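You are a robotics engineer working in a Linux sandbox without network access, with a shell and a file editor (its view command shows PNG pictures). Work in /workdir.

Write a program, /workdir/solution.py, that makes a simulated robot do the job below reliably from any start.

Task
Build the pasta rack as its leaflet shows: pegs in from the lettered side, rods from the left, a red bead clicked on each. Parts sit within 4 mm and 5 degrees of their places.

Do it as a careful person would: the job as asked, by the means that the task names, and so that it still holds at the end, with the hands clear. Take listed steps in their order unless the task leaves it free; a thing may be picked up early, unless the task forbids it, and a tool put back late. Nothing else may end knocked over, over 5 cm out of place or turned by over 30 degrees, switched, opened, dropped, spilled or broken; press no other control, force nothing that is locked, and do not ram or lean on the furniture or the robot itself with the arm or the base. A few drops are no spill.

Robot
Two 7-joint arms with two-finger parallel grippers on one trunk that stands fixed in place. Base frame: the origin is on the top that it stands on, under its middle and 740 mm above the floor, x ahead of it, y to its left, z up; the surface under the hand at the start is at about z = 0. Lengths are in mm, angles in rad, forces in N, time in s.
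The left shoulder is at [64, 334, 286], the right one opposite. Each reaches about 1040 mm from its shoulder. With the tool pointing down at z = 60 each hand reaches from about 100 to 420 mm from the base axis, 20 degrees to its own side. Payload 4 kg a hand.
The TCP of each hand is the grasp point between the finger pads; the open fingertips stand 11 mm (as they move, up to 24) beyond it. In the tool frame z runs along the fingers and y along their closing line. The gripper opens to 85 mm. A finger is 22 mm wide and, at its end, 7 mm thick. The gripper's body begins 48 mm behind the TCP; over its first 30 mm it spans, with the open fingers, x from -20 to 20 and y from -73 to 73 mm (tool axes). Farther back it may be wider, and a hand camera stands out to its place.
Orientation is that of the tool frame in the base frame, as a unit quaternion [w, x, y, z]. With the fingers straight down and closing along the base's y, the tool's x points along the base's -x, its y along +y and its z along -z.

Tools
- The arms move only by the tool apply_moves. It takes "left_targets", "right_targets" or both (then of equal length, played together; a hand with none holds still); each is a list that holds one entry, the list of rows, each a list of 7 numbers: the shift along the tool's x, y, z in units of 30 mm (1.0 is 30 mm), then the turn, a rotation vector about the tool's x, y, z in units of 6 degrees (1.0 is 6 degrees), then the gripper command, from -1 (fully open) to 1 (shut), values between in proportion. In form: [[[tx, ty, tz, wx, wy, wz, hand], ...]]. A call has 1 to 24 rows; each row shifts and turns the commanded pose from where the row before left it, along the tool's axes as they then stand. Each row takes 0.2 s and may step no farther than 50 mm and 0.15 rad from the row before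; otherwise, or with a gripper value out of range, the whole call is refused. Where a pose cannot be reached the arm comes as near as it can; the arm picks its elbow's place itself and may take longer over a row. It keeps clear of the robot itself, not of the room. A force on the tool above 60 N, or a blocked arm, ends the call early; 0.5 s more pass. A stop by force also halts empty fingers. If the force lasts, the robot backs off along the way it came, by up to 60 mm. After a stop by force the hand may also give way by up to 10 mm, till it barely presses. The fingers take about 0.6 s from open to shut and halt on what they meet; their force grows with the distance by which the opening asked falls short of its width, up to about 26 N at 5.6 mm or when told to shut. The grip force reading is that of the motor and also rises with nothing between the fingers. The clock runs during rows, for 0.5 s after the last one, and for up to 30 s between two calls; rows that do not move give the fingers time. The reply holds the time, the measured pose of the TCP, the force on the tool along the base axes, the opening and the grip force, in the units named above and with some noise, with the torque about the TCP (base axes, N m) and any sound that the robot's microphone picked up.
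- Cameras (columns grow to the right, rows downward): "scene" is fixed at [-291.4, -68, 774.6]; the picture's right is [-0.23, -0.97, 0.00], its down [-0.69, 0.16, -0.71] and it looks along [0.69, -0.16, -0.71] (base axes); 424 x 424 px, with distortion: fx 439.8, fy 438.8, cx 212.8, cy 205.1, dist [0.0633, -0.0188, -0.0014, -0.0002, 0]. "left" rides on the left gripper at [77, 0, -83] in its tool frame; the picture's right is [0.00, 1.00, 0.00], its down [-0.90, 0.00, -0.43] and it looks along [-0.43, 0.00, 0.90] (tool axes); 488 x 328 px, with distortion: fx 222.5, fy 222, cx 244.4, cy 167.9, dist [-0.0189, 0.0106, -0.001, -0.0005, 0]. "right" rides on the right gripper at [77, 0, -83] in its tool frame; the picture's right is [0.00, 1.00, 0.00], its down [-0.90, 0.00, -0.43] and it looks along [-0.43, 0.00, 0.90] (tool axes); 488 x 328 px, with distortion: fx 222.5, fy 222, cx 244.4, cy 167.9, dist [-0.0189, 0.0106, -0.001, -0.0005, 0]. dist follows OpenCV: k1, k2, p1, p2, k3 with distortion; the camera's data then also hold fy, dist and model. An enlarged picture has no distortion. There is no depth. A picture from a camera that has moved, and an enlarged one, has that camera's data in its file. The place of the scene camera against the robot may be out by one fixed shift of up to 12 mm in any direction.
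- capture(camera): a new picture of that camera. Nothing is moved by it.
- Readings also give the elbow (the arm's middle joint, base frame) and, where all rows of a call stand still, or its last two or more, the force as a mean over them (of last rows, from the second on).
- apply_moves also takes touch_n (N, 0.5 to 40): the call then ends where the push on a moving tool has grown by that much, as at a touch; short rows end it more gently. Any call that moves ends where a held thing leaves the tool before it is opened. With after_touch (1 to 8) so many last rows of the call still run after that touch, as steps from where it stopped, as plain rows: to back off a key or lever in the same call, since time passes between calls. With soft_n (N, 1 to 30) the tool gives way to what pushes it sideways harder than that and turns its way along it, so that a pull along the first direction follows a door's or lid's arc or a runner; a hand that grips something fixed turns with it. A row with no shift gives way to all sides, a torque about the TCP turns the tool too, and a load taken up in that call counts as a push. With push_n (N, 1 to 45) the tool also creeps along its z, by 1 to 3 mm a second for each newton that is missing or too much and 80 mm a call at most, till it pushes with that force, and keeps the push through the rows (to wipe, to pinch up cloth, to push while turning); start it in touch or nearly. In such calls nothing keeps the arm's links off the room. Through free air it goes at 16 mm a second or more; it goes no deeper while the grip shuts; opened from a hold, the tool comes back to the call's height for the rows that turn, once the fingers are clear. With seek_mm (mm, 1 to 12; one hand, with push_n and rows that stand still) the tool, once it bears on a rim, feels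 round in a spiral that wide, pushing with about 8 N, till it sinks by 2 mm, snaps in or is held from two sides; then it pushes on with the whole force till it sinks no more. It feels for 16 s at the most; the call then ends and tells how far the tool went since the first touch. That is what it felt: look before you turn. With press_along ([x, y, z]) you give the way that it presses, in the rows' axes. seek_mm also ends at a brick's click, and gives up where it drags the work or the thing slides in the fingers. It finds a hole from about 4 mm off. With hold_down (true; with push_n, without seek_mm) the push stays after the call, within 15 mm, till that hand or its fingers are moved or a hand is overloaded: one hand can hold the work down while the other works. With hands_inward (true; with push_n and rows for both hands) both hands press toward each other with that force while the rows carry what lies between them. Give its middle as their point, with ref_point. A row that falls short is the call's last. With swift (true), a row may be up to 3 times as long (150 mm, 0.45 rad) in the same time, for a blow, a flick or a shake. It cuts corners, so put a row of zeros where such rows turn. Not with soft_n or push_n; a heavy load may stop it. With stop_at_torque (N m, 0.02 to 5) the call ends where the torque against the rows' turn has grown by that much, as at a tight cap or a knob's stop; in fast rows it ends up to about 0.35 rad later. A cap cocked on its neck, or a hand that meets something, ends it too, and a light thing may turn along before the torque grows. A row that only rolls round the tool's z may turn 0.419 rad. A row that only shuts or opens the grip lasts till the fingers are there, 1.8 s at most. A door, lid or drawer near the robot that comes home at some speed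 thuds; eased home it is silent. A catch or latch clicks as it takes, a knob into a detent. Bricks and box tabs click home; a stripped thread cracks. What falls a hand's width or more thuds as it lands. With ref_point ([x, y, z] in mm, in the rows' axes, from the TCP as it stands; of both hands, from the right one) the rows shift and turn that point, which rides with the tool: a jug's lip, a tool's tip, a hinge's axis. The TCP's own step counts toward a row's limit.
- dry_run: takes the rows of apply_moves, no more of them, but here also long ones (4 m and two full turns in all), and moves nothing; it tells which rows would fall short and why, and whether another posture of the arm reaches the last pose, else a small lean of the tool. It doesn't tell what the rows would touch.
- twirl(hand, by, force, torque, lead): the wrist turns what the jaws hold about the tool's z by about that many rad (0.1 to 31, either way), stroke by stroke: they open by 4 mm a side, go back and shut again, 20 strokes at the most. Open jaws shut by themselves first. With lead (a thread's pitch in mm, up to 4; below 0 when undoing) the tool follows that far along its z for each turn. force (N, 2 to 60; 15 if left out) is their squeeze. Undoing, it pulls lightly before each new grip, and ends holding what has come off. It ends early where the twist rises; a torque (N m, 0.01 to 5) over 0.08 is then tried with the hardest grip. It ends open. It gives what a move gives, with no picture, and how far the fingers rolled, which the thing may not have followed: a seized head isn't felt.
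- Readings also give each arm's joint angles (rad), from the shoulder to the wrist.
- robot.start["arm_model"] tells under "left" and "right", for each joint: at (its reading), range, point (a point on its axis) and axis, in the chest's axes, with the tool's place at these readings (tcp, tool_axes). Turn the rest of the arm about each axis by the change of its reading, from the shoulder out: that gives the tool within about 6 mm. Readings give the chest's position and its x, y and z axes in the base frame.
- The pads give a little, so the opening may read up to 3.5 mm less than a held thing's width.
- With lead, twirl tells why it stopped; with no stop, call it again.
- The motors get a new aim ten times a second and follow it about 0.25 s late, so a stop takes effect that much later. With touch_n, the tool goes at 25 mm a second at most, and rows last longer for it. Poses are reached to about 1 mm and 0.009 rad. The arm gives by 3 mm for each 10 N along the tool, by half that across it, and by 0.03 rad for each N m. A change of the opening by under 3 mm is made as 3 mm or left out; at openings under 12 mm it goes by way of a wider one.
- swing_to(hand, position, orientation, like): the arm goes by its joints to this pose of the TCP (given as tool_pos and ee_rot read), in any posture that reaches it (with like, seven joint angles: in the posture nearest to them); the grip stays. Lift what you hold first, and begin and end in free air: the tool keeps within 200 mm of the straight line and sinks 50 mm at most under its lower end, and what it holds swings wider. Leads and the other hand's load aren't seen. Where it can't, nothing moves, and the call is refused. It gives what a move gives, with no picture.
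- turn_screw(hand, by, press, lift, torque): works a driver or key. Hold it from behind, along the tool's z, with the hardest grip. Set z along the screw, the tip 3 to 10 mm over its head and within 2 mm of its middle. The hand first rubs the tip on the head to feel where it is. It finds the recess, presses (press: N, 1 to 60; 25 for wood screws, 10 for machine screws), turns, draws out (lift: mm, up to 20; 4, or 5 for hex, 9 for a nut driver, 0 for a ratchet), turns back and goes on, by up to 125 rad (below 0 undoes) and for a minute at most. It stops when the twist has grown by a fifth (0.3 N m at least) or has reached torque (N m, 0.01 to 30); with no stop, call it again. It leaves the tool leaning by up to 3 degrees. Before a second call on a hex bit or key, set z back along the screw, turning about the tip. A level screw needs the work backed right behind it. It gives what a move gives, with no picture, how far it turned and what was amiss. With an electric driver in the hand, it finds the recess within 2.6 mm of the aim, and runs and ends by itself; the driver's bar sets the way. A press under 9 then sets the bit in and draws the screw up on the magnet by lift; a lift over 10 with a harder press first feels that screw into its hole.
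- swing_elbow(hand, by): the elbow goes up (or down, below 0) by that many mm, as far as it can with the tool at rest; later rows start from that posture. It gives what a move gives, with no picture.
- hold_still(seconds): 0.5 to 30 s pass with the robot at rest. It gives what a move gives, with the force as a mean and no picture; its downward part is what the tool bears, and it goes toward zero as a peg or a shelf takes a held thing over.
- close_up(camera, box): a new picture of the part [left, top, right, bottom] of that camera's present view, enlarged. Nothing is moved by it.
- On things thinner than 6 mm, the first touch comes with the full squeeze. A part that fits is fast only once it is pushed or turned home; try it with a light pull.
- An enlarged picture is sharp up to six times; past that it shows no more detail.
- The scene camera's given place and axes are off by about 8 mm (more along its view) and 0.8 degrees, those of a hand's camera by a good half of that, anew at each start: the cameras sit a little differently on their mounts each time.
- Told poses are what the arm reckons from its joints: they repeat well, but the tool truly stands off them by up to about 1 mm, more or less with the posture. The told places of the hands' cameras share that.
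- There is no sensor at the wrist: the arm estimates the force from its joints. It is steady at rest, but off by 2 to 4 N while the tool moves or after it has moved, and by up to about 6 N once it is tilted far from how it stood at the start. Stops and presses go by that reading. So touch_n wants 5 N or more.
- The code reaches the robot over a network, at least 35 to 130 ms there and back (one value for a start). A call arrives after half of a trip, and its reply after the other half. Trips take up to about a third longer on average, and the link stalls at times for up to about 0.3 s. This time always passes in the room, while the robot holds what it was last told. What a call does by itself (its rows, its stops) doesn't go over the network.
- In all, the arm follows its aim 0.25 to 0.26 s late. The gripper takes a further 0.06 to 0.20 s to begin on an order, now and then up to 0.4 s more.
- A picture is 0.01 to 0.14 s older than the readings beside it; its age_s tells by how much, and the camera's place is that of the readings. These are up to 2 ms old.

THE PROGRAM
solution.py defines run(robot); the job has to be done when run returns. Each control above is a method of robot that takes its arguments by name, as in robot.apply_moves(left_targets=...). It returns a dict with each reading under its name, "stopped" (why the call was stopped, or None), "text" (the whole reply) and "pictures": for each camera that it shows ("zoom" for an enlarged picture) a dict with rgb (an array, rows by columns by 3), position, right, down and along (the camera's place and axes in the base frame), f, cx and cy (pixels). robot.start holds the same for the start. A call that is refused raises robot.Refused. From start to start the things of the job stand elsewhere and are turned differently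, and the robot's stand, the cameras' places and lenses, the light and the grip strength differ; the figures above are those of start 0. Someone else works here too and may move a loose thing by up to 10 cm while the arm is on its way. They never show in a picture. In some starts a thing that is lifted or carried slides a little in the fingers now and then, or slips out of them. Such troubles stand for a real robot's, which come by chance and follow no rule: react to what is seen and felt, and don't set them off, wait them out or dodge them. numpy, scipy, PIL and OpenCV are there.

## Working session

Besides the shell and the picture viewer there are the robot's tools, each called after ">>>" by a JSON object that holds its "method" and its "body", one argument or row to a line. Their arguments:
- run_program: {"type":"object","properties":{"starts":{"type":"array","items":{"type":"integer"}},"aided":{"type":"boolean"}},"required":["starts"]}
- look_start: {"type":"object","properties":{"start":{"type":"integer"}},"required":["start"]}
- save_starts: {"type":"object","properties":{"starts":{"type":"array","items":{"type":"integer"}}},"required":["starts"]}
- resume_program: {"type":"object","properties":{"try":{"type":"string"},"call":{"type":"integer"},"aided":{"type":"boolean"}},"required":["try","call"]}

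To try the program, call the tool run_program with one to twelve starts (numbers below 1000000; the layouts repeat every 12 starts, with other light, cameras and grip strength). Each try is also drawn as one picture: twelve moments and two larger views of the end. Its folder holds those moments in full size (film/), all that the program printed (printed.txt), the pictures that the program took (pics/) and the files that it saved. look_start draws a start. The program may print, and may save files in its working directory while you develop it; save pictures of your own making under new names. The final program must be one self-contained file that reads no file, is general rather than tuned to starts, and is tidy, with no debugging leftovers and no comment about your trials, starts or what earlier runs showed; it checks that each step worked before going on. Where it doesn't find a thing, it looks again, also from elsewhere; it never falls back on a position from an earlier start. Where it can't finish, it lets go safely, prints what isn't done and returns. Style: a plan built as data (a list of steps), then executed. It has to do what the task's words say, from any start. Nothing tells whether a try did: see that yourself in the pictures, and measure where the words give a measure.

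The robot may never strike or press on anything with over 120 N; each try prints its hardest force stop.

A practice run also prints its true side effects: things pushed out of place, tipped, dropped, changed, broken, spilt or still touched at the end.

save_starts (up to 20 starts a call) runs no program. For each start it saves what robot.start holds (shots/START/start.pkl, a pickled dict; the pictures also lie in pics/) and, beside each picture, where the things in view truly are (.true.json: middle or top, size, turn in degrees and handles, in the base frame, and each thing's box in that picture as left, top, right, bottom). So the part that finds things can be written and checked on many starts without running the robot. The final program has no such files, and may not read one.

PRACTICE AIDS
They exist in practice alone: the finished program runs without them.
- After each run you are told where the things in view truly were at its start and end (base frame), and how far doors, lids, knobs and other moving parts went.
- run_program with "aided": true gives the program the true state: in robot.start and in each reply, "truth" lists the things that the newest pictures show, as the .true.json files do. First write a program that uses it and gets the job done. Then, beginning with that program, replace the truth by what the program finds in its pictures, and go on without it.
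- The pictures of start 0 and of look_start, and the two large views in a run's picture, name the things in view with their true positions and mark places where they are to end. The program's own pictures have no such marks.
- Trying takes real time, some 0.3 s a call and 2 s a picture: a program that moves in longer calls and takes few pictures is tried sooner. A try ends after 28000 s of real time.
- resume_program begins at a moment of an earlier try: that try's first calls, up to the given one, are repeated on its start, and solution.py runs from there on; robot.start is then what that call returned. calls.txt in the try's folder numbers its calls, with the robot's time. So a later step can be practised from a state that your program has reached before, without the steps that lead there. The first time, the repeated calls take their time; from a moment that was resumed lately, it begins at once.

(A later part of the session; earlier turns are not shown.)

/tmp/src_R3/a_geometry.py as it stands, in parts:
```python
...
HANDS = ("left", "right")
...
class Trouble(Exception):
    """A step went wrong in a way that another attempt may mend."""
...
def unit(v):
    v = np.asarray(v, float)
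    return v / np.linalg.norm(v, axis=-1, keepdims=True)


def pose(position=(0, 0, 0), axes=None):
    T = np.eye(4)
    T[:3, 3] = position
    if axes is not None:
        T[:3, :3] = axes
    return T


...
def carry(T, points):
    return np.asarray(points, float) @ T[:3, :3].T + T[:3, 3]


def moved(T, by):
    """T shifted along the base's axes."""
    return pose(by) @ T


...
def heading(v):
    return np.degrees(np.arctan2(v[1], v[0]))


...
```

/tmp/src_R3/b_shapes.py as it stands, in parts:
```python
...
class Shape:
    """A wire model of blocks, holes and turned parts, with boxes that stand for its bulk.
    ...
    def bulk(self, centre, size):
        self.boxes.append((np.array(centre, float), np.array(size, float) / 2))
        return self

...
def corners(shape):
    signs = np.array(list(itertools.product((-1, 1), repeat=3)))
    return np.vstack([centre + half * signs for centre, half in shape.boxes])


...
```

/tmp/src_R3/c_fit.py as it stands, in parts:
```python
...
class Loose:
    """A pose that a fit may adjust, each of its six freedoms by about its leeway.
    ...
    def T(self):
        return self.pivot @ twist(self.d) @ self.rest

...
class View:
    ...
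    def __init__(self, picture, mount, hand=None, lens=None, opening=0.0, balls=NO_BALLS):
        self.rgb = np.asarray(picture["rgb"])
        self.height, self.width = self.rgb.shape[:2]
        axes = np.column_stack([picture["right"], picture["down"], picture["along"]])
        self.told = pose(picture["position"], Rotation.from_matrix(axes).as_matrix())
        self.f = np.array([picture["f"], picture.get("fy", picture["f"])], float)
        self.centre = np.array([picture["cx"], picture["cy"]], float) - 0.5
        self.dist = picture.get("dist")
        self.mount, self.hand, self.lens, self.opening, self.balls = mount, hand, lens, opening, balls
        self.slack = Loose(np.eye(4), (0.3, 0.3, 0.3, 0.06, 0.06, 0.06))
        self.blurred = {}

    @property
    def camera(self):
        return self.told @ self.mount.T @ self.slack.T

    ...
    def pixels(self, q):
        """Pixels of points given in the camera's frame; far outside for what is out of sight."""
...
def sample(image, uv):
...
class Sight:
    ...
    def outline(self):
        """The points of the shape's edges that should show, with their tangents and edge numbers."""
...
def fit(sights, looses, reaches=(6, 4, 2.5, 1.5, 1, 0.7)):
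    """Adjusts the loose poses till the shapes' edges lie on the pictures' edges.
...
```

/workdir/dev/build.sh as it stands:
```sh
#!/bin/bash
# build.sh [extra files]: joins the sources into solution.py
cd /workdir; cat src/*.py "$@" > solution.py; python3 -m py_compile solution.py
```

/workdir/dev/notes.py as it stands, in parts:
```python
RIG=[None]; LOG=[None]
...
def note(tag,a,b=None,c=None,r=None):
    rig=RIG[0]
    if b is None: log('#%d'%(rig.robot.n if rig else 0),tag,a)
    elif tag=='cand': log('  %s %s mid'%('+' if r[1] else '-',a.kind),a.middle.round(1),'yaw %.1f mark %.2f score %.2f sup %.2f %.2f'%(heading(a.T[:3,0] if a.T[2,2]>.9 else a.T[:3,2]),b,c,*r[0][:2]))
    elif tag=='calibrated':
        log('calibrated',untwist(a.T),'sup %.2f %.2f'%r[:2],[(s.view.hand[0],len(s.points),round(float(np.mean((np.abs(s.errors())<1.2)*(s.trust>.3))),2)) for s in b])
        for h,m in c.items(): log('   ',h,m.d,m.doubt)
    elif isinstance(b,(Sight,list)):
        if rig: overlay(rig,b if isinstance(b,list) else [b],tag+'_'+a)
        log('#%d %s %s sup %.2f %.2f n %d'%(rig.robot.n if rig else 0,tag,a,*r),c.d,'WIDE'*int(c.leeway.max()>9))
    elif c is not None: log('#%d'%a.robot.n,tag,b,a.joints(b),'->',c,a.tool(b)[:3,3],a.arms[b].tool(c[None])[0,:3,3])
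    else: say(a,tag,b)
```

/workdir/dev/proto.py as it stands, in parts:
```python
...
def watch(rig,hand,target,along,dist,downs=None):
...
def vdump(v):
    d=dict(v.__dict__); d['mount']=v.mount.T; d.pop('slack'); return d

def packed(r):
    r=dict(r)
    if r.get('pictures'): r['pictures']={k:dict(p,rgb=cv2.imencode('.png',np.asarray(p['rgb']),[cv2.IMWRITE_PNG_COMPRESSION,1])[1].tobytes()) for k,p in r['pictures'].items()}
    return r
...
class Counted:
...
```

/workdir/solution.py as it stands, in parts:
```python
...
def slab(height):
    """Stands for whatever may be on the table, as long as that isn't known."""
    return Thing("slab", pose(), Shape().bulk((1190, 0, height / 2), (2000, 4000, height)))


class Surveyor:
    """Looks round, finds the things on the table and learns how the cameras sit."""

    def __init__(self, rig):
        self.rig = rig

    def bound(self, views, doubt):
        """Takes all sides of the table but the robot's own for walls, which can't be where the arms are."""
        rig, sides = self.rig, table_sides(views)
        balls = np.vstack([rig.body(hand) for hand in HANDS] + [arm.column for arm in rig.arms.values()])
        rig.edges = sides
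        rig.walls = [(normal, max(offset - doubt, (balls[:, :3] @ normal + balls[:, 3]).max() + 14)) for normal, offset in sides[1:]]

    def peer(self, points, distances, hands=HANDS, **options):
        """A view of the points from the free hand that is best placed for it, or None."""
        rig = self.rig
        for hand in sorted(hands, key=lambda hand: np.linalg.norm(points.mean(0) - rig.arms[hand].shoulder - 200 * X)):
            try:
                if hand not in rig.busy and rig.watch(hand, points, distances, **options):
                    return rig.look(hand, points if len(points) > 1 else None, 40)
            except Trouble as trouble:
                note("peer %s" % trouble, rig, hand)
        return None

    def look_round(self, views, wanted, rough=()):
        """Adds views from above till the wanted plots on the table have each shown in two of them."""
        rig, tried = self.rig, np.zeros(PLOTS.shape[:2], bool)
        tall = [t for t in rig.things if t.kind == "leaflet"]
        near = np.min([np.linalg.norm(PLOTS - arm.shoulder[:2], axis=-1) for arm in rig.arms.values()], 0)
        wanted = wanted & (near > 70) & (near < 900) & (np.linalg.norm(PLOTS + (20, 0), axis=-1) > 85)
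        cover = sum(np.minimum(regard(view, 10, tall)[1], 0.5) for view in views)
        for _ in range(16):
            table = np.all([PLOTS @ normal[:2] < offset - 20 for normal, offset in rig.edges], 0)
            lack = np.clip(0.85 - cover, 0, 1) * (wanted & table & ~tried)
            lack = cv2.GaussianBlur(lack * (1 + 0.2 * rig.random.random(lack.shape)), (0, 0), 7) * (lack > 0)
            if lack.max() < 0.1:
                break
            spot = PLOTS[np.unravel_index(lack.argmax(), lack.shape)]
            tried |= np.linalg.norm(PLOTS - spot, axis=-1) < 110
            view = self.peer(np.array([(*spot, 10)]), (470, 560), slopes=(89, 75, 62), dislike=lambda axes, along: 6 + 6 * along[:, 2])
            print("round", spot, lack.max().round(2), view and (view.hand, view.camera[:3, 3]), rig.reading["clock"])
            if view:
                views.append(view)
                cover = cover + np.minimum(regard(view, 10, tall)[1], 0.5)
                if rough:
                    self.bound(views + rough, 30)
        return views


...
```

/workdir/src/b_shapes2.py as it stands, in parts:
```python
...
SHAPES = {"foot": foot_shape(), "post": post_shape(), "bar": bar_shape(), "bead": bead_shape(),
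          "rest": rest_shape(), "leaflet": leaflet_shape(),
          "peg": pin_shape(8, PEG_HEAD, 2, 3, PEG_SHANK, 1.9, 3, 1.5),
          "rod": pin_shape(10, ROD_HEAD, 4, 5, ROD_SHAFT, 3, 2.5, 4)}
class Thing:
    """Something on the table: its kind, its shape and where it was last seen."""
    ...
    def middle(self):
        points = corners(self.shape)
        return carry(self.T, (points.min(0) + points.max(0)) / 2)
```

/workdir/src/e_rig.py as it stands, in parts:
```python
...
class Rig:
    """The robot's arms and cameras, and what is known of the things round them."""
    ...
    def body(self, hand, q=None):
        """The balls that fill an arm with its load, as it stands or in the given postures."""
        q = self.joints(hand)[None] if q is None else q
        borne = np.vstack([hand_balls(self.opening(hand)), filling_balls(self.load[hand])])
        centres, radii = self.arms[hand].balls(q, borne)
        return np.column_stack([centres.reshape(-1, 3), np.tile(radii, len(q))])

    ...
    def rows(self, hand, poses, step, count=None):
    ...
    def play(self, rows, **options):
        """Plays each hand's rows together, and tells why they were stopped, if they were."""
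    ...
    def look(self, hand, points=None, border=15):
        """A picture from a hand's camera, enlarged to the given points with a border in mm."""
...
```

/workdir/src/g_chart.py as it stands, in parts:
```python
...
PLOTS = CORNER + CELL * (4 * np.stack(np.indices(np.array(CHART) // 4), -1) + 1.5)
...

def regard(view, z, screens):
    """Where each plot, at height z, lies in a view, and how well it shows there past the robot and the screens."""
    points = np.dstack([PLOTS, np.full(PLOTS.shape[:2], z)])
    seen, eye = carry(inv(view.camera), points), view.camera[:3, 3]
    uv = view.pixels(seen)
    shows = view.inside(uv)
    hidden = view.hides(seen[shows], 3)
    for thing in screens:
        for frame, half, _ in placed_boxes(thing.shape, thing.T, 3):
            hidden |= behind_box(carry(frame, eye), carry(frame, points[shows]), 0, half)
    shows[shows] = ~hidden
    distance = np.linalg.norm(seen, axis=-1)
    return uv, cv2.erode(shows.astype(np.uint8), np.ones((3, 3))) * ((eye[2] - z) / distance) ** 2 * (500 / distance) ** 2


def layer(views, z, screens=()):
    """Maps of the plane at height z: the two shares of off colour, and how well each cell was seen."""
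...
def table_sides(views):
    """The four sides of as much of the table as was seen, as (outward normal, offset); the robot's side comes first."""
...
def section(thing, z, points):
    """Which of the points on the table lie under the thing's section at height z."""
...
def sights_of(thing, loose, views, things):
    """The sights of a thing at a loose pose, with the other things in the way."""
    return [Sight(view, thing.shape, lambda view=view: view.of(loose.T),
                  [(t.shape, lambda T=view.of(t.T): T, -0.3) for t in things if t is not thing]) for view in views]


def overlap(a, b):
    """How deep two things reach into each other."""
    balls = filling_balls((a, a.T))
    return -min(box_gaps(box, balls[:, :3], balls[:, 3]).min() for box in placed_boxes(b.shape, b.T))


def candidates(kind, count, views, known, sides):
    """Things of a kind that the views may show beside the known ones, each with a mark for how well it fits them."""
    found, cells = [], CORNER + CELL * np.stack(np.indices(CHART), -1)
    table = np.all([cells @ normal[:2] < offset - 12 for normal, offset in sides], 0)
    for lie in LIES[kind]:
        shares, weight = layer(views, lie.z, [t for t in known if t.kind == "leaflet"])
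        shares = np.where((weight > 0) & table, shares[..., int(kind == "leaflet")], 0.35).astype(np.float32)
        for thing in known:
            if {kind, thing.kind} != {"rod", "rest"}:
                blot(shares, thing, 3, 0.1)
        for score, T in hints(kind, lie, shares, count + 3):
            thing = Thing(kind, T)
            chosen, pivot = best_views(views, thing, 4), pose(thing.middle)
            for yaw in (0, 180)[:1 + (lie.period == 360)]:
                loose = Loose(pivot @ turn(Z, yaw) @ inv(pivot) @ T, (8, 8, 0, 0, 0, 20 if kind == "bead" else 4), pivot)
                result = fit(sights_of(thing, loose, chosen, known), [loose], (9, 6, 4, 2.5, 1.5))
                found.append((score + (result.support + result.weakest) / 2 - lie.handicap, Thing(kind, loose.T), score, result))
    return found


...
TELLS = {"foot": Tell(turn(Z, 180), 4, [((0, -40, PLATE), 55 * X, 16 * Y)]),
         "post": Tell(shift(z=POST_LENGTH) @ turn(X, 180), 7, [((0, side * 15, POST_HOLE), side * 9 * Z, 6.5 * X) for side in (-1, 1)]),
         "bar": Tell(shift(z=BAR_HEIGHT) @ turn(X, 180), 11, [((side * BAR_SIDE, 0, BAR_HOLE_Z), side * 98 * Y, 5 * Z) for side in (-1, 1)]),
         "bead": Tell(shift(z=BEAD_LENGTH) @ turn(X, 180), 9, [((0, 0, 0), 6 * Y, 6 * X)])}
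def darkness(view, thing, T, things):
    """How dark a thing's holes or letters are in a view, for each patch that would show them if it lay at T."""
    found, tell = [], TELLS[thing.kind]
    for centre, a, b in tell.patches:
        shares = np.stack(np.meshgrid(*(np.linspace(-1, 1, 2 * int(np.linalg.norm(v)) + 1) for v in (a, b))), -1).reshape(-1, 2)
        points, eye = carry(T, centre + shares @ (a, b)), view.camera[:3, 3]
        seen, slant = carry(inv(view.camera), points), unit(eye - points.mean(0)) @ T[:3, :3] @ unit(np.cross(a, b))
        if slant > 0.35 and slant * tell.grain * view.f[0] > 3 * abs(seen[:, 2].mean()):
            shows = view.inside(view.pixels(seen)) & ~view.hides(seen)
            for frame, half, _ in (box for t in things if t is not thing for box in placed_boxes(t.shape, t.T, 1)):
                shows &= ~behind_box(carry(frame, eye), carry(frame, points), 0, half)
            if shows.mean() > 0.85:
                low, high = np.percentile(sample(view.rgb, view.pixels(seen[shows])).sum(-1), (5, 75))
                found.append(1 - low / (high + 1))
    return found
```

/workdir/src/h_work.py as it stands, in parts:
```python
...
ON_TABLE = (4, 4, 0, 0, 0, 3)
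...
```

View /tmp/m.png

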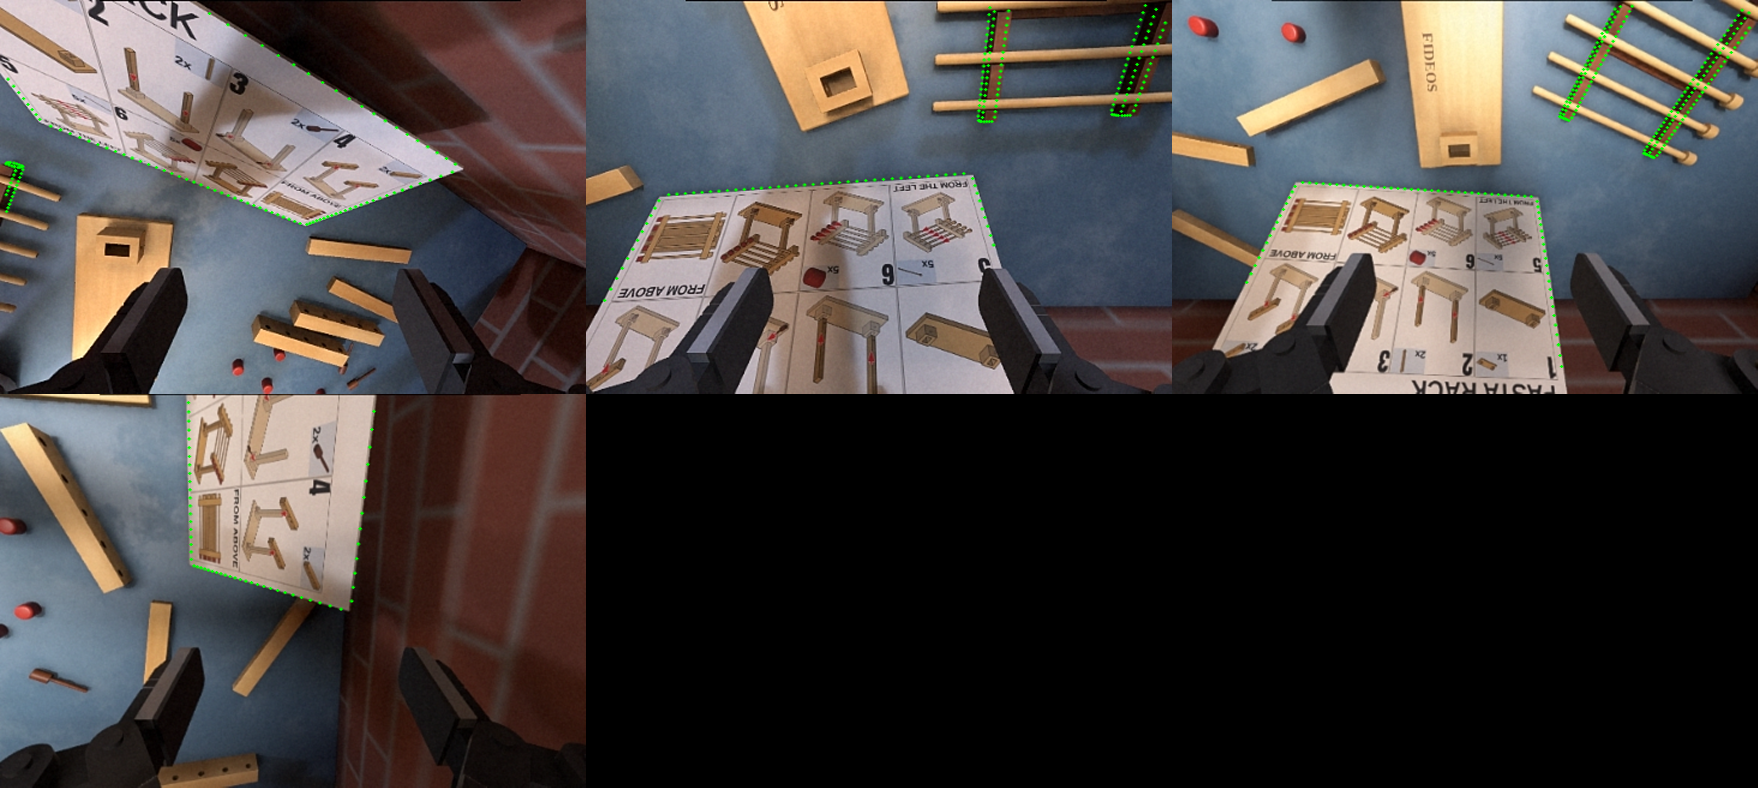

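```bash
cd /workdir && cat > src/i_survey.py <<'E'


# ------------------------------------------------------------------ surveying the table

STOCK = ({"leaflet": 1}, {"foot": 1}, {"rod": 5}, {"rest": 1}, {"bar": 2, "post": 2}, {"bead": 5}, {"peg": 2})
SURE, LIKELY = 1.25, 0.85


def slab(height):
    """Stands for whatever may be on the table, as long as that isn't known."""
    return Thing("slab", pose(), Shape().bulk((1190, 0, height / 2), (2000, 4000, height)))


def unlike(views):
    """A rating of camera poses that is the worse the more they are turned like those of the views."""
    return lambda axes, along: sum(5 * np.exp((axes * view.camera[:3, :3]).sum((1, 2)) - 3) for view in views) + 0 * along[:, 0]


class Surveyor:
    """Looks round, finds the things on the table and learns how the cameras sit."""

    def __init__(self, rig):
        self.rig, self.sights, self.foot_places = rig, [], []

    @property
    def known(self):
        return [thing for thing in self.rig.things if thing.kind in SHAPES]

    def missing(self, kinds):
        counts = {kind: count - sum(thing.kind == kind for thing in self.rig.things) for kind, count in kinds.items()}
        return {kind: count for kind, count in counts.items() if count > 0}

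    def bound(self, views, doubt):
        """Takes all sides of the table but the robot's own for walls, which can't be where the arms are."""
        rig, sides = self.rig, table_sides(views)
        balls = np.vstack([rig.body(hand) for hand in HANDS] + [arm.column for arm in rig.arms.values()])
        rig.edges = sides
        rig.walls = [(normal, max(offset - doubt, (balls[:, :3] @ normal + balls[:, 3]).max() + 14)) for normal, offset in sides[1:]]

    def peer(self, points, distances, hands=HANDS, **options):
        """A view of the points from the free hand that is best placed for it, or None."""
        rig = self.rig
        for hand in sorted(hands, key=lambda hand: np.linalg.norm(points.mean(0) - rig.arms[hand].shoulder - 200 * X)):
            try:
                if hand not in rig.busy and rig.watch(hand, points, distances, **options):
                    return rig.look(hand, points if len(points) > 1 else None, 40)
            except Trouble as trouble:
                note("peer %s" % trouble, rig, hand)
        return None

    def look_round(self, views, wanted=True, rough=()):
        """Adds views from above till the wanted plots on the table have each shown in two of them."""
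        rig, tried, tall = self.rig, np.zeros(PLOTS.shape[:2], bool), screening(self.known)
        near = np.min([np.linalg.norm(PLOTS - arm.shoulder[:2], axis=-1) for arm in rig.arms.values()], 0)
        wanted = wanted & (near > 70) & (near < 900) & (np.linalg.norm(PLOTS + (20, 0), axis=-1) > 85)
        for thing in self.known:
            wanted &= ~section(thing, 10, PLOTS)
        cover = sum(np.minimum(regard(view, 10, tall)[1], 0.5) for view in views)
        for _ in range(16):
            table = np.all([PLOTS @ normal[:2] < offset - 20 for normal, offset in rig.edges], 0)
            lack = np.clip(0.85 - cover, 0, 1) * (wanted & table & ~tried)
            lack = cv2.GaussianBlur(lack * (1 + 0.2 * rig.random.random(lack.shape)), (0, 0), 7) * (lack > 0)
            if lack.max() < 0.1:
                break
            spot = PLOTS[np.unravel_index(lack.argmax(), lack.shape)]
            tried |= np.linalg.norm(PLOTS - spot, axis=-1) < 110
            view = self.peer(np.array([(*spot, 10)]), (470, 560), slopes=(89, 75, 62), dislike=lambda axes, along: 6 + 6 * along[:, 2])
            if view:
                views.append(view)
                cover = cover + np.minimum(regard(view, 10, tall)[1], 0.5)
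                if rough:
                    self.bound(views + rough, 30)

    def pick_out(self, kinds, views):
        """The things of these kinds, so many of each, that fit the views best and lie clear of each other; with their marks."""
        found = [entry for kind, count in kinds.items() for entry in candidates(kind, count, views, self.known, self.rig.edges)]
        chosen = {}
        for mark, thing, score, result in sorted(found, key=lambda entry: -entry[0]):
            wanted = sum(t.kind == thing.kind for t in chosen) < kinds[thing.kind]
            if wanted and mark > LIKELY and all(overlap(thing, t) < 6 for t in [*chosen, *self.known]):
                note("cand", thing, mark, score, (result, mark > SURE))
                chosen[thing] = mark
        return chosen

    def look_over(self, thing, views, dislike=lambda axes, along: 0, **options):
        """Adds a close view of a thing, from another side than in the close views so far."""
        earlier = unlike([view for view in views if view.subject is not None and np.linalg.norm(view.subject - thing.middle) < 30
                          and view.hand in options.get("hands", HANDS)])
        view = self.peer(carry(thing.T, corners(thing.shape)), (280, 350, 440), **options,
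                         dislike=lambda axes, along: earlier(axes, along) + dislike(axes, along))
        if view:
            view.subject = thing.middle
            views.append(view)
        return view

    def orient(self, thing, views):
        """Settles which way round a thing lies, by its holes or letters; tells whether the views leave no doubt."""
        poses = thing.T, thing.T @ TELLS[thing.kind].flip
        normals = np.array([T[:3, :3] @ unit(np.cross(a, b)) for T in poses for _, a, b in TELLS[thing.kind].patches])
        for looks_left in (3, 2, 1, 0):
            marks = [[mark for view in views for mark in darkness(view, thing, T, self.known)] for T in poses]
            note("orient " + thing.kind, [np.round(m, 2) for m in marks])
            lead = np.subtract(*(np.median(found) - 0.27 if found else 0 for found in marks))
            if abs(lead) > 0.12 or not looks_left:
                break
            view = self.look_over(thing, views, lambda axes, along: 6 + 6 * (along @ normals.T).min(1), slopes=(35, 50, 70, 89))
            if view:
                loose = Loose(thing.T, ON_TABLE, pose(thing.middle))
                if fit(sights_of(thing, loose, [view], self.known), [loose]).good:
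                    poses = loose.T, loose.T @ TELLS[thing.kind].flip
        thing.T = poses[int(lead < 0)]
        return abs(lead) > 0.12

    def take_stock(self, views, groups=STOCK):
        """Adds what is missing to the known things, as far as the views and some closer ones show it; tells whether that was all."""
        for kinds in groups:
            for looks_left in (2, 1, 0):
                found = self.pick_out(self.missing(kinds), views)
                sure = [thing for thing, mark in found.items() if mark > (SURE if looks_left else SURE - 0.15)]
                self.rig.things += sure
                for thing in sure:
                    if thing.kind in TELLS:
                        self.orient(thing, views)
                if not looks_left or not [thing for thing in found if thing not in sure and self.look_over(thing, views, slopes=(60, 75, 89))]:
                    break
        return not any(self.missing(kinds) for kinds in groups)

    def calibrate(self, foot, views):
        """Fits the cameras' mounts and the foot's place to the views together, and takes more till the mounts are known."""
        rig, loose = self.rig, Loose(foot.T, (15, 15, 0.3, 0.1, 0.1, 4))
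        self.foot_places.append(loose)
        looses = [*self.foot_places, *rig.mounts.values()]

        def adjust(more, reaches):
            self.sights += [sight for sight in sights_of(foot, loose, more, self.known) if len(sight.outline()[0]) > 100]
            if self.sights:
                fit(self.sights, looses, reaches)
                result = fit(self.sights, looses + [sight.view.slack for sight in self.sights], (1.5, 1))
                foot.T = loose.T
                note("calibrated", foot, self.sights, rig.mounts, result)

        adjust(views, (14, 10, 7, 5, 3, 2))
        for hand in sorted(HANDS, key=lambda hand: np.linalg.norm(rig.arms[hand].shoulder - foot.middle)):
            for _ in range(4):
                if (rig.mounts[hand].doubt < (0.5, 0.5, 0.5, 0.1, 0.1, 0.1)).all() or not self.look_over(foot, views, hands=(hand,)):
                    break
                adjust(views[-1:], np.geomspace(max(3 * rig.mounts[hand].doubt.max(), 3), 2, 4))

    def survey(self):
        """The first look at the table, with all that is on it still unknown."""
        rig = self.rig
        first = [rig.view(picture, camera) for camera, picture in rig.robot.start["pictures"].items()]
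        views, scene = [view for view in first if view.hand], [view for view in first if not view.hand]
        self.bound(first, 30)
        rig.play({hand: rig.rows(hand, [moved(rig.aim[hand], max(350 - rig.aim[hand][2, 3], 0) * Z)], 30, 4) for hand in HANDS})
        rig.things = [slab(275)]
        self.look_round(views, rough=scene)
        self.bound(views + scene, 5)
        for kinds in STOCK[:2]:
            rig.things += self.pick_out(kinds, views)
        if self.missing({**STOCK[0], **STOCK[1]}):
            raise Trouble("the foot or the leaflet is not to be seen")
        _, leaflet, foot = rig.things
        rig.things = [slab(70), leaflet, foot]
        self.calibrate(foot, views)
        self.orient(foot, views)
        rig.things.remove(leaflet)
        rig.things += self.pick_out(STOCK[0], views) or [leaflet]
        self.views = views
        if not self.take_stock(views):
            self.look_round(views)
            self.take_stock(views)
        rig.things = self.known
E
python3 - <<'E'
p='/workdir/src/g_chart.py'; s=open(p).read()
s=s.replace('''def regard(view, z, screens):''','''def screening(things):
    """Those of the things that are tall enough to hide parts of the table."""
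    return [thing for thing in things if thing.middle[2] > 60]


def regard(view, z, screens):''')
s=s.replace('layer(views, lie.z, [t for t in known if t.kind == "leaflet"])','layer(views, lie.z, screening(known))')
s=s.replace('''                found.append((score + (result.support + result.weakest) / 2 - lie.handicap, Thing(kind, loose.T), score, result))''','''                if result.count >= 20:
                    found.append((score + (result.support + result.weakest) / 2 - lie.handicap, Thing(kind, loose.T), score, result))''')
s=s.replace('sample(view.rgb, view.pixels(seen[shows])).sum(-1), (5, 75))','sample(view.rgb, view.pixels(seen[shows]))[:, 0], (5, 75))')
open(p,'w').write(s)
p='/workdir/src/c_fit.py'; s=open(p).read()
s=s.replace("        self.blurred = {}\n","        self.subject, self.blurred = None, {}\n")
open(p,'w').write(s)
E
cat > dev/y1.py <<'E'
def run(robot):
    robot=Counted(robot); rig=Rig(robot); RIG[0]=rig; LOG[0]=open('log.txt','w'); S=Surveyor(rig); t0=time.process_time()
    try: S.survey()
    finally:
        print([(round(heading(n)),round(o)) for n,o in rig.edges],'cpu %.0f'%(time.process_time()-t0),[S.missing(k) for k in STOCK if S.missing(k)])
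        pickle.dump((robot.start,[vdump(v) for v in S.views],rig.reading),open('views.pkl','wb'))
        pickle.dump(dict(things=[(t.kind,t.T) for t in rig.things],walls=rig.walls,edges=rig.edges,mounts={h:m.d for h,m in rig.mounts.items()}),open('world.pkl','wb'))
E
sed -i "s/    d=dict(v.__dict__); d\['mount'\]=v.mount.T; d.pop('slack'); return d/    d=dict(v.__dict__); d['mount']=v.mount.T; d.pop('slack'); d['blurred']={}; return d/" dev/proto.py
dev/build.sh dev/proto.py dev/notes.py dev/y1.py
```

```text
(no output)
```

>>> {"method": "run_program", "body": {
  "starts": [5,0]
}}

```text
start 5: the program ran to its end; ended at 298 s after 124 calls; force stops 0; side effects: none; picture: runs/033_start5/film.png
truly, at the start (base frame, mm): rack foot middle [284.0, 451.0, 27.0], turned 3.0 degrees; rack post middle [604.0, 25.0, 9.0], turned 52.0 degrees; cross bar middle [331.0, 246.0, 22.0], turned 20.0 degrees; locking peg middle [260.0, -4.0, 8.0], turned -124.0 degrees; rack post middle [398.0, 4.0, 9.0], turned 79.0 degrees; cross bar middle [453.0, -228.0, 22.0], turned 86.0 degrees; locking peg middle [245.0, -162.0, 8.0], turned -111.0 degrees; drying rod middle [199.0, 764.0, 19.0], turned -22.0 degrees; drying rod middle [242.0, 747.0, 19.0], turned -22.0 degrees; drying rod middle [285.0, 730.0, 19.0], turned -22.0 degrees; drying rod middle [328.0, 713.0, 19.0], turned -22.0 degrees; drying rod middle [371.0, 697.0, 19.0], turned -22.0 degrees; end bead middle [249.0, 234.0, 11.0], turned 134.0 degrees; end bead middle [244.0, 116.0, 11.0], turned -106.0 degrees; end bead middle [198.0, 87.0, 11.0], turned -75.0 degrees; leaflet middle [577.0, 377.0, 133.0], turned -94.0 degrees
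truly, at the end (base frame, mm): rack foot middle [284.0, 451.0, 27.0], turned 3.0 degrees; rack post middle [604.0, 25.0, 9.0], turned 52.0 degrees; cross bar middle [331.0, 246.0, 22.0], turned 20.0 degrees; locking peg middle [260.0, -4.0, 8.0], turned -124.0 degrees; rack post middle [398.0, 4.0, 9.0], turned 79.0 degrees; cross bar middle [453.0, -228.0, 22.0], turned 86.0 degrees; locking peg middle [245.0, -162.0, 8.0], turned -111.0 degrees; drying rod middle [199.0, 764.0, 19.0], turned -22.0 degrees; drying rod middle [242.0, 747.0, 19.0], turned -22.0 degrees; drying rod middle [285.0, 730.0, 19.0], turned -22.0 degrees; drying rod middle [328.0, 713.0, 19.0], turned -22.0 degrees; drying rod middle [371.0, 697.0, 19.0], turned -22.0 degrees; end bead middle [249.0, 234.0, 11.0], turned 134.0 degrees; end bead middle [244.0, 116.0, 11.0], turned -106.0 degrees; end bead middle [198.0, 87.0, 11.0], turned -75.0 degrees; end bead middle [148.0, -5.0, 11.0], turned -121.0 degrees
[(-180, 54), (-90, 384), (0, 744), (90, 1080)] cpu 67 []

start 0: the program ran to its end; ended at 282 s after 130 calls; force stops 0; side effects: none; picture: runs/033_start0/film.png
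truly, at the start (base frame, mm): rack foot middle [345.0, -319.0, 27.0], turned -145.0 degrees; rack post middle [796.0, -339.0, 9.0], turned 130.0 degrees; cross bar middle [607.0, -434.0, 22.0], turned 23.0 degrees; locking peg middle [681.0, -564.0, 8.0], turned -40.0 degrees; rack post middle [765.0, -438.0, 9.0], turned 148.0 degrees; cross bar middle [889.0, -305.0, 22.0], turned -126.0 degrees; locking peg middle [768.0, -606.0, 8.0], turned -24.0 degrees; drying rod middle [123.0, -183.0, 19.0], turned 53.0 degrees; drying rod middle [151.0, -146.0, 19.0], turned 53.0 degrees; drying rod middle [179.0, -110.0, 19.0], turned 53.0 degrees; drying rod middle [207.0, -73.0, 19.0], turned 53.0 degrees; drying rod middle [234.0, -37.0, 19.0], turned 53.0 degrees; end bead middle [445.0, -444.0, 11.0], turned 88.0 degrees; end bead middle [500.0, -481.0, 11.0], turned -86.0 degrees; end bead middle [541.0, -509.0, 11.0], turned -122.0 degrees; end bead middle [390.0, -616.0, 11.0], turned 0.0 degrees
truly, at the end (base frame, mm): rack foot middle [345.0, -319.0, 27.0], turned -145.0 degrees; rack post middle [796.0, -339.0, 9.0], turned 130.0 degrees; cross bar middle [607.0, -434.0, 22.0], turned 23.0 degrees; locking peg middle [681.0, -564.0, 8.0], turned -40.0 degrees; rack post middle [765.0, -438.0, 9.0], turned 148.0 degrees; cross bar middle [889.0, -305.0, 22.0], turned -126.0 degrees; locking peg middle [768.0, -606.0, 8.0], turned -24.0 degrees; drying rod middle [123.0, -183.0, 19.0], turned 53.0 degrees; drying rod middle [151.0, -146.0, 19.0], turned 53.0 degrees; drying rod middle [179.0, -110.0, 19.0], turned 53.0 degrees; drying rod middle [207.0, -73.0, 19.0], turned 53.0 degrees; drying rod middle [234.0, -37.0, 19.0], turned 53.0 degrees;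 end bead middle [445.0, -444.0, 11.0], turned 88.0 degrees; end bead middle [500.0, -481.0, 11.0], turned -86.0 degrees; end bead middle [541.0, -509.0, 11.0], turned -122.0 degrees; end bead middle [445.0, -525.0, 11.0], turned -118.0 degrees
solution.py:1510: RuntimeWarning: Mean of empty slice.
  return shows.mean() ** 2 * view.f[0] / np.linalg.norm(view.camera[:3, 3] - thing.middle)
  ret = ret.dtype.type(ret / rcount)
[(-135, 255), (-45, 1187), (45, 544), (135, 287)] cpu 60 []
```

```bash
cd /workdir; cut -c1-220 runs/033_start5/log.txt; echo; grep -v '^    ' runs/033_start0/log.txt | cut -c1-200
```

```text
#31 peer no clear route for the right arm t=44.2 pos [ 559.3 -263.8  381. ] F [-0.2 -0.2  0.9] open 85.1 0.0 | None | []
  + leaflet mid [577.4 378.2 132.5] yaw -93.9 mark 1.47 score 0.47 sup 0.70 0.50
  + foot mid [287.  454.5  27. ] yaw 2.3 mark 1.27 score 0.67 sup 0.65 0.54
calibrated [284.37 451.2   -0.1   -0.    -0.     2.54] sup 0.92 0.41 [('r', 236, 0.99), ('l', 307, 0.97), ('l', 297, 1.0), ('l', 389, 0.8), ('l', 357, 0.94), ('l', 87, 0.95), ('l', 363, 0.93)]
    left [-4.61 -0.24  3.32 -0.17  0.3  -0.06] [1.05 1.26 0.53 0.16 0.1  0.06]
    right [ -3.69   1.22 -12.47  -0.4   -0.27  -0.41] [3.88 3.8  5.35 0.32 0.43 0.31]
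calibrated [284.33 451.28  -0.1   -0.01   0.01   2.54] sup 0.93 0.42 [('r', 236, 0.99), ('l', 307, 0.97), ('l', 298, 1.0), ('l', 389, 0.8), ('l', 357, 0.95), ('l', 87, 0.95), ('l', 363, 0.93), ('l', 477, 0.98)]
    left [-4.51 -0.17  3.3  -0.15  0.29 -0.06] [0.84 0.9  0.43 0.12 0.09 0.06]
    right [ -3.66   1.2  -12.48  -0.4   -0.26  -0.41] [3.88 3.8  5.35 0.32 0.43 0.31]
calibrated [284.23 451.58  -0.11   0.02   0.01   2.54] sup 0.93 0.42 [('r', 237, 0.99), ('l', 307, 0.97), ('l', 298, 1.0), ('l', 389, 0.8), ('l', 357, 0.95), ('l', 87, 0.95), ('l', 365, 0.93), ('l', 477, 0.98), ('l', 468
    left [-4.46 -0.28  3.24 -0.13  0.29 -0.07] [0.59 0.68 0.37 0.11 0.08 0.06]
    right [ -3.53   1.16 -12.5   -0.39  -0.25  -0.41] [3.87 3.79 5.35 0.32 0.43 0.3 ]
calibrated [284.2  451.59  -0.16  -0.05   0.04   2.54] sup 0.92 0.42 [('r', 237, 0.99), ('l', 307, 0.97), ('l', 298, 1.0), ('l', 389, 0.8), ('l', 357, 0.95), ('l', 88, 0.94), ('l', 365, 0.93), ('l', 477, 0.98), ('l', 468
    left [-4.11 -0.45  3.24 -0.15  0.25 -0.07] [0.53 0.62 0.34 0.1  0.07 0.06]
    right [ -3.5    1.17 -12.47  -0.38  -0.25  -0.41] [3.87 3.79 5.36 0.32 0.43 0.31]
calibrated [284.23 451.6   -0.22   0.02   0.05   2.54] sup 0.92 0.43 [('r', 237, 0.99), ('l', 307, 0.97), ('l', 299, 1.0), ('l', 389, 0.8), ('l', 357, 0.95), ('l', 87, 0.95), ('l', 365, 0.93), ('l', 477, 0.99), ('l', 468
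    left [-4.46 -0.61  3.22 -0.17  0.3  -0.06] [0.51 0.59 0.32 0.1  0.07 0.05]
    right [ -3.48   1.13 -12.31  -0.37  -0.26  -0.4 ] [3.87 3.79 5.35 0.32 0.43 0.3 ]
calibrated [284.26 451.6   -0.2    0.04   0.04   2.54] sup 0.92 0.43 [('r', 234, 0.98), ('l', 307, 0.97), ('l', 299, 1.0), ('l', 389, 0.8), ('l', 357, 0.95), ('l', 87, 0.95), ('l', 365, 0.93), ('l', 477, 0.99), ('l', 468
    left [-4.49 -0.6   3.2  -0.17  0.31 -0.07] [0.51 0.59 0.32 0.1  0.07 0.05]
    right [-3.4  -3.31 -3.03 -0.54  0.31 -0.04] [1.14 1.22 0.62 0.19 0.14 0.09]
calibrated [284.44 451.52  -0.38   0.12   0.05   2.55] sup 0.93 0.39 [('r', 234, 0.97), ('l', 307, 0.97), ('l', 301, 1.0), ('l', 389, 0.8), ('l', 357, 0.94), ('l', 86, 0.95), ('l', 365, 0.93), ('l', 477, 0.99), ('l', 468
    left [-4.6  -0.71  3.3  -0.2   0.33 -0.07] [0.51 0.58 0.32 0.09 0.07 0.05]
    right [-2.79  0.1  -1.69 -0.11  0.28 -0.09] [0.81 0.8  0.41 0.14 0.12 0.07]
calibrated [284.52 451.48  -0.45   0.16   0.04   2.56] sup 0.93 0.39 [('r', 234, 0.97), ('l', 307, 0.97), ('l', 301, 1.0), ('l', 389, 0.8), ('l', 357, 0.95), ('l', 86, 0.95), ('l', 365, 0.93), ('l', 477, 0.99), ('l', 468
    left [-4.62 -0.73  3.34 -0.2   0.34 -0.07] [0.51 0.58 0.31 0.09 0.07 0.05]
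    right [-3.45 -0.56 -1.86 -0.23  0.35 -0.09] [0.72 0.72 0.37 0.13 0.11 0.07]
calibrated [284.56 451.49  -0.45   0.18   0.03   2.56] sup 0.93 0.29 [('r', 234, 0.98), ('l', 307, 0.96), ('l', 301, 1.0), ('l', 389, 0.8), ('l', 357, 0.95), ('l', 85, 0.95), ('l', 365, 0.93), ('l', 477, 0.99), ('l', 468
    left [-4.63 -0.71  3.34 -0.2   0.34 -0.07] [0.51 0.58 0.31 0.09 0.07 0.05]
    right [-3.73 -0.74 -1.9  -0.28  0.4  -0.09] [0.68 0.66 0.35 0.11 0.1  0.07]
#77 orient foot [array([0.41, 0.43, 0.31, 0.44, 0.34, 0.31]), array([0.01, 0.17])]
  + leaflet mid [577.3 377.6 132.5] yaw -94.1 mark 1.50 score 0.47 sup 0.77 0.50
  + rod mid [370.1 696.5  18.5] yaw -111.5 mark 1.50 score 0.73 sup 0.89 0.65
  + rod mid [327.5 713.8  18.5] yaw -111.5 mark 1.45 score 0.68 sup 0.85 0.68
  + rod mid [284.8 729.9  18.5] yaw -111.4 mark 1.35 score 0.58 sup 0.79 0.77
  + rod mid [242.5 747.6  18.5] yaw -111.4 mark 1.33 score 0.58 sup 0.77 0.73
  + rod mid [199.6 764.2  18.5] yaw -111.3 mark 1.32 score 0.57 sup 0.77 0.75
  + rest mid [286.3 731.2   7. ] yaw 68.5 mark 1.29 score 0.58 sup 0.61 0.61
  + post mid [398.5   3.4   9. ] yaw 78.9 mark 1.58 score 0.82 sup 0.85 0.68
  + bar mid [ 453.5 -229.    21.5] yaw 85.5 mark 1.51 score 0.65 sup 0.89 0.83
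  + post mid [603.7  24.8   9. ] yaw 52.1 mark 1.45 score 0.64 sup 0.85 0.78
  + bar mid [331.5 246.3  21.5] yaw 20.2 mark 1.30 score 0.48 sup 0.84 0.80
#77 orient post [array([], dtype=float64), array([], dtype=float64)]
#87 orient post [array([0.12]), array([0.69])]
#87 orient bar [array([0.64]), array([0.17])]
#87 orient post [array([0.13]), array([0.48])]
#87 orient bar [array([], dtype=float64), array([], dtype=float64)]
#91 orient bar [array([0.78]), array([0.27])]
  + bead mid [114.6 -90.7  10.5] yaw 0.0 mark 1.75 score 0.86 sup 0.90 0.88
  + bead mid [249.2 233.4  10.5] yaw 0.0 mark 1.73 score 0.88 sup 0.88 0.81
  + bead mid [244.1 115.7  10.5] yaw 0.0 mark 1.70 score 0.74 sup 0.96 0.96
  + bead mid [198.1  87.8  10.5] yaw 0.0 mark 1.64 score 0.72 sup 0.93 0.90
  + bead mid [147.8  -4.9  10.5] yaw 0.0 mark 1.51 score 0.58 sup 0.94 0.93
#91 orient bead [array([], dtype=float64), array([0.15, 0.2 ])]
#104 orient bead [array([], dtype=float64), array([0.13, 0.24, 0.16])]
#109 orient bead [array([], dtype=float64), array([0.13, 0.23, 0.15, 0.06])]
#109 orient bead [array([], dtype=float64), array([0.14, 0.15, 0.13, 0.19, 0.19, 0.1 , 0.22, 0.08])]
#109 orient bead [array([], dtype=float64), array([0.1 , 0.22, 0.09, 0.19, 0.13])]
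#109 orient bead [array([], dtype=float64), array([0.15, 0.15, 0.16])]
#110 astray left [ 2.89 -0.36 -0.44  1.13  1.44  1.34  0.93] -> [ 2.04 -0.54 -0.38  1.13  0.54  0.88  1.27] [-129.2  161.8  962. ] [-129.18  161.58  961.31]
#110 peer the left arm took a way of its own t=270.8 pos [-129.2  161.8  962. ] F [-0.8 -4.4 -1.8] open 85.1 0.0 | None | []
#114 orient bead [array([], dtype=float64), array([0.1 , 0.19, 0.22, 0.13])]
#124 orient bead [array([], dtype=float64), array([0.14, 0.16, 0.15, 0.11, 0.1 ])]
#124 orient bead [array([], dtype=float64), array([0.14, 0.17, 0.15])]
  + peg mid [259.3  -3.5   8. ] yaw -34.0 mark 1.56 score 0.61 sup 0.87 0.84
  + peg mid [ 245.1 -162.4    8. ] yaw -21.1 mark 1.55 score 0.54 sup 0.91 0.91

#32 peer no clear route for the left arm t=53.6 pos [ 77.6 119.4 356.5] F [ 1.5  0.3 -0.1] open 85.3 0.1 | None | []
#32 peer no place to rest the left arm t=53.6 pos [-122.9 -131.7  381.4] F [3.2 1.7 0.3] open 85.3 0.1 | None | []
#37 peer no clear route for the left arm t=66.2 pos [ 77.6 119.4 356.5] F [ 1.5  0.3 -0.1] open 85.3 0.0 | None | []
#37 peer no place to rest the left arm t=66.2 pos [ 347.7 -583.7  382.9] F [2.  0.9 0.1] open 85.3 0.1 | None | []
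  + leaflet mid [599.1 -41.8 132.5] yaw -47.4 mark 1.35 score 0.46 sup 0.67 0.31
  + foot mid [ 342.2 -325.3   27. ] yaw 35.1 mark 1.34 score 0.83 sup 0.57 0.46
calibrated [ 344.29 -319.     -0.01    0.04   -0.01   34.99] sup 0.87 0.59 [('r', 274, 1.0), ('l', 363, 0.89), ('r', 652, 0.87), ('r', 340, 0.84), ('l', 310, 0.96), ('r', 603, 0.73), ('r', 629, 0.91)]
calibrated [ 344.4  -319.13   -0.02    0.05   -0.     35.  ] sup 0.88 0.56 [('r', 273, 1.0), ('l', 363, 0.89), ('r', 652, 0.87), ('r', 337, 0.84), ('l', 306, 0.96), ('r', 570, 0.72), ('r', 624, 0.92),
calibrated [ 344.4  -319.32    0.07    0.04   -0.02   34.98] sup 0.88 0.58 [('r', 273, 0.99), ('l', 363, 0.89), ('r', 652, 0.87), ('r', 337, 0.84), ('l', 298, 0.96), ('r', 593, 0.72), ('r', 624, 0.91)
calibrated [ 344.38 -319.35    0.12    0.09    0.01   34.99] sup 0.89 0.56 [('r', 274, 1.0), ('l', 363, 0.89), ('r', 652, 0.86), ('r', 338, 0.84), ('l', 289, 0.96), ('r', 570, 0.72), ('r', 624, 0.91),
calibrated [ 344.42 -319.34    0.13    0.04   -0.01   34.97] sup 0.88 0.58 [('r', 274, 1.0), ('l', 362, 0.9), ('r', 652, 0.86), ('r', 338, 0.84), ('l', 352, 0.96), ('r', 591, 0.72), ('r', 624, 0.91), 
calibrated [ 344.67 -319.2     0.09    0.02    0.     34.95] sup 0.89 0.58 [('r', 274, 1.0), ('l', 362, 0.9), ('r', 652, 0.87), ('r', 338, 0.84), ('l', 360, 0.96), ('r', 595, 0.72), ('r', 625, 0.91), 
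calibrated [ 344.76 -319.2     0.09   -0.01   -0.01   34.94] sup 0.90 0.58 [('r', 275, 1.0), ('l', 362, 0.9), ('r', 652, 0.87), ('r', 338, 0.85), ('l', 360, 0.96), ('r', 599, 0.72), ('r', 625, 0.91), 
calibrated [ 344.8  -319.18    0.06   -0.05   -0.01   34.93] sup 0.89 0.59 [('r', 275, 1.0), ('l', 363, 0.89), ('r', 652, 0.86), ('r', 338, 0.84), ('l', 358, 0.96), ('r', 604, 0.73), ('r', 625, 0.92),
#70 orient foot [array([0.04, 0.03, 0.01]), array([0.48, 0.4 , 0.48, 0.38, 0.4 ])]
  + leaflet mid [598.8 -36.4 132.5] yaw -47.1 mark 1.71 score 0.44 sup 0.89 0.83
  + rod mid [207.1 -72.8  18.5] yaw -37.5 mark 1.54 score 0.77 sup 0.80 0.74
  + rod mid [ 123.5 -182.9   18.5] yaw -37.3 mark 1.53 score 0.76 sup 0.79 0.75
  + rod mid [235.  -36.1  18.5] yaw -37.4 mark 1.53 score 0.76 sup 0.80 0.74
  + rod mid [ 151.3 -146.    18.5] yaw -37.3 mark 1.50 score 0.75 sup 0.77 0.73
  + rod mid [ 179.1 -109.6   18.5] yaw -37.4 mark 1.30 score 0.60 sup 0.75 0.65
  + rest mid [ 178.6 -107.2    7. ] yaw 142.6 mark 1.45 score 0.63 sup 0.70 0.72
  + post mid [ 765.4 -438.4    9. ] yaw 148.3 mark 1.69 score 0.82 sup 0.92 0.82
  + post mid [ 795.6 -340.2    9. ] yaw 129.9 mark 1.67 score 0.90 sup 0.83 0.72
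  + bar mid [ 889.1 -306.1   21.5] yaw 53.8 mark 1.56 score 0.75 sup 0.86 0.76
  + bar mid [ 607.  -434.    21.5] yaw 22.9 mark 1.37 score 0.54 sup 0.84 0.81
#70 orient post [array([], dtype=float64), array([], dtype=float64)]
#74 orient post [array([0.22]), array([0.7])]
#74 orient post [array([0.25]), array([0.55])]
#74 orient bar [array([0.78]), array([0.18])]
#74 orient bar [array([], dtype=float64), array([], dtype=float64)]
#78 orient bar [array([0.76]), array([0.13])]
  + bead mid [ 389.7 -616.8   10.5] yaw 0.0 mark 1.81 score 0.88 sup 0.92 0.95
  + bead mid [ 444.8 -525.    10.5] yaw 0.0 mark 1.79 score 0.88 sup 0.91 0.91
  + bead mid [ 445.2 -444.5   10.5] yaw 0.0 mark 1.76 score 0.83 sup 0.93 0.94
  + bead mid [ 500.5 -481.7   10.5] yaw 0.0 mark 1.76 score 0.82 sup 0.94 0.94
  + bead mid [ 540.7 -509.9   10.5] yaw 0.0 mark 1.73 score 0.87 sup 0.88 0.86
#78 orient bead [array([], dtype=float64), array([0.16, 0.16, 0.23, 0.22, 0.19])]
#82 orient bead [array([], dtype=float64), array([0.18, 0.16, 0.22, 0.21, 0.18, 0.08])]
#87 orient bead [array([], dtype=float64), array([0.17, 0.17, 0.23, 0.19, 0.16, 0.08, 0.17])]
#91 orient bead [array([], dtype=float64), array([0.17, 0.17, 0.21, 0.2 , 0.17, 0.07, 0.18, 0.11])]
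#91 orient bead [array([], dtype=float64), array([0.18, 0.22, 0.22, 0.15, 0.19])]
#94 orient bead [array([], dtype=float64), array([0.17, 0.21, 0.22, 0.15, 0.18, 0.14])]
#99 orient bead [array([], dtype=float64), array([0.17, 0.22, 0.21, 0.15, 0.17, 0.14, 0.17])]
#103 orient bead [array([], dtype=float64), array([0.16, 0.2 , 0.22, 0.16, 0.19, 0.14, 0.17, 0.11])]
#103 orient bead [array([], dtype=float64), array([0.16, 0.19, 0.19, 0.2 , 0.09, 0.23, 0.14, 0.16])]
#106 orient bead [array([], dtype=float64), array([0.15, 0.2 , 0.19, 0.2 , 0.08, 0.23, 0.15, 0.16, 0.13])]
#110 orient bead [array([], dtype=float64), array([0.15, 0.19, 0.2 , 0.19, 0.07, 0.22, 0.14, 0.15, 0.13, 0.14])]
#115 orient bead [array([], dtype=float64), array([0.15, 0.19, 0.19, 0.19, 0.07, 0.22, 0.14, 0.15, 0.13, 0.13, 0.16])]
#115 orient bead [array([], dtype=float64), array([0.18, 0.19, 0.2 , 0.16, 0.14, 0.18, 0.04, 0.08, 0.13])]
#118 orient bead [array([], dtype=float64), array([0.16, 0.2 , 0.22, 0.13, 0.15, 0.17, 0.05, 0.07, 0.13, 0.14])]
#118 orient bead [array([], dtype=float64), array([0.2 , 0.23, 0.21, 0.15, 0.15, 0.13, 0.19, 0.08, 0.17])]
#121 orient bead [array([], dtype=float64), array([0.2 , 0.22, 0.2 , 0.15, 0.15, 0.12, 0.18, 0.08, 0.17, 0.14])]
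#126 orient bead [array([], dtype=float64), array([0.2 , 0.21, 0.19, 0.15, 0.15, 0.12, 0.19, 0.09, 0.17, 0.15, 0.16])]
#130 orient bead [array([], dtype=float64), array([0.2 , 0.22, 0.2 , 0.15, 0.15, 0.12, 0.18, 0.08, 0.16, 0.14, 0.17, 0.11])]
  + peg mid [ 681.1 -564.7    8. ] yaw 50.2 mark 1.61 score 0.64 sup 0.90 0.84
  + peg mid [ 767.4 -606.9    8. ] yaw 66.1 mark 1.58 score 0.57 sup 0.87 0.94
```

```bash
cd /workdir && for d in runs/033*; do ls -l --time-style=full-iso $d | awk '{print $7,$9}'; done; sed -n '105,113p' runs/033_start5/calls.txt | cut -c1-300; nproc
```

```text
 
00:00:00.000000000 calls.txt
03:53:39.053393630 film
00:00:00.000000000 film.png
03:53:31.713393280 log.txt
03:53:28.838040510 pics
03:53:31.713393280 printed.txt
03:50:05.646631251 solution.py
03:53:31.725393280 views.pkl
03:53:31.728372046 world.pkl
 
00:00:00.000000000 calls.txt
03:53:50.357394171 film
00:00:00.000000000 film.png
03:53:42.965393817 log.txt
03:53:40.460703949 pics
03:53:42.965393817 printed.txt
03:50:06.037383447 solution.py
03:53:42.981393818 views.pkl
03:53:42.982972807 world.pkl
105 259.4 s swing_to
106 261.5 s swing_to
107 264.4 s swing_to
108 265.5 s hold_still
109 265.6 s close_up
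110 270.8 s swing_to
111 273.1 s swing_to
112 275.7 s swing_to
113 276.8 s hold_still
2
```

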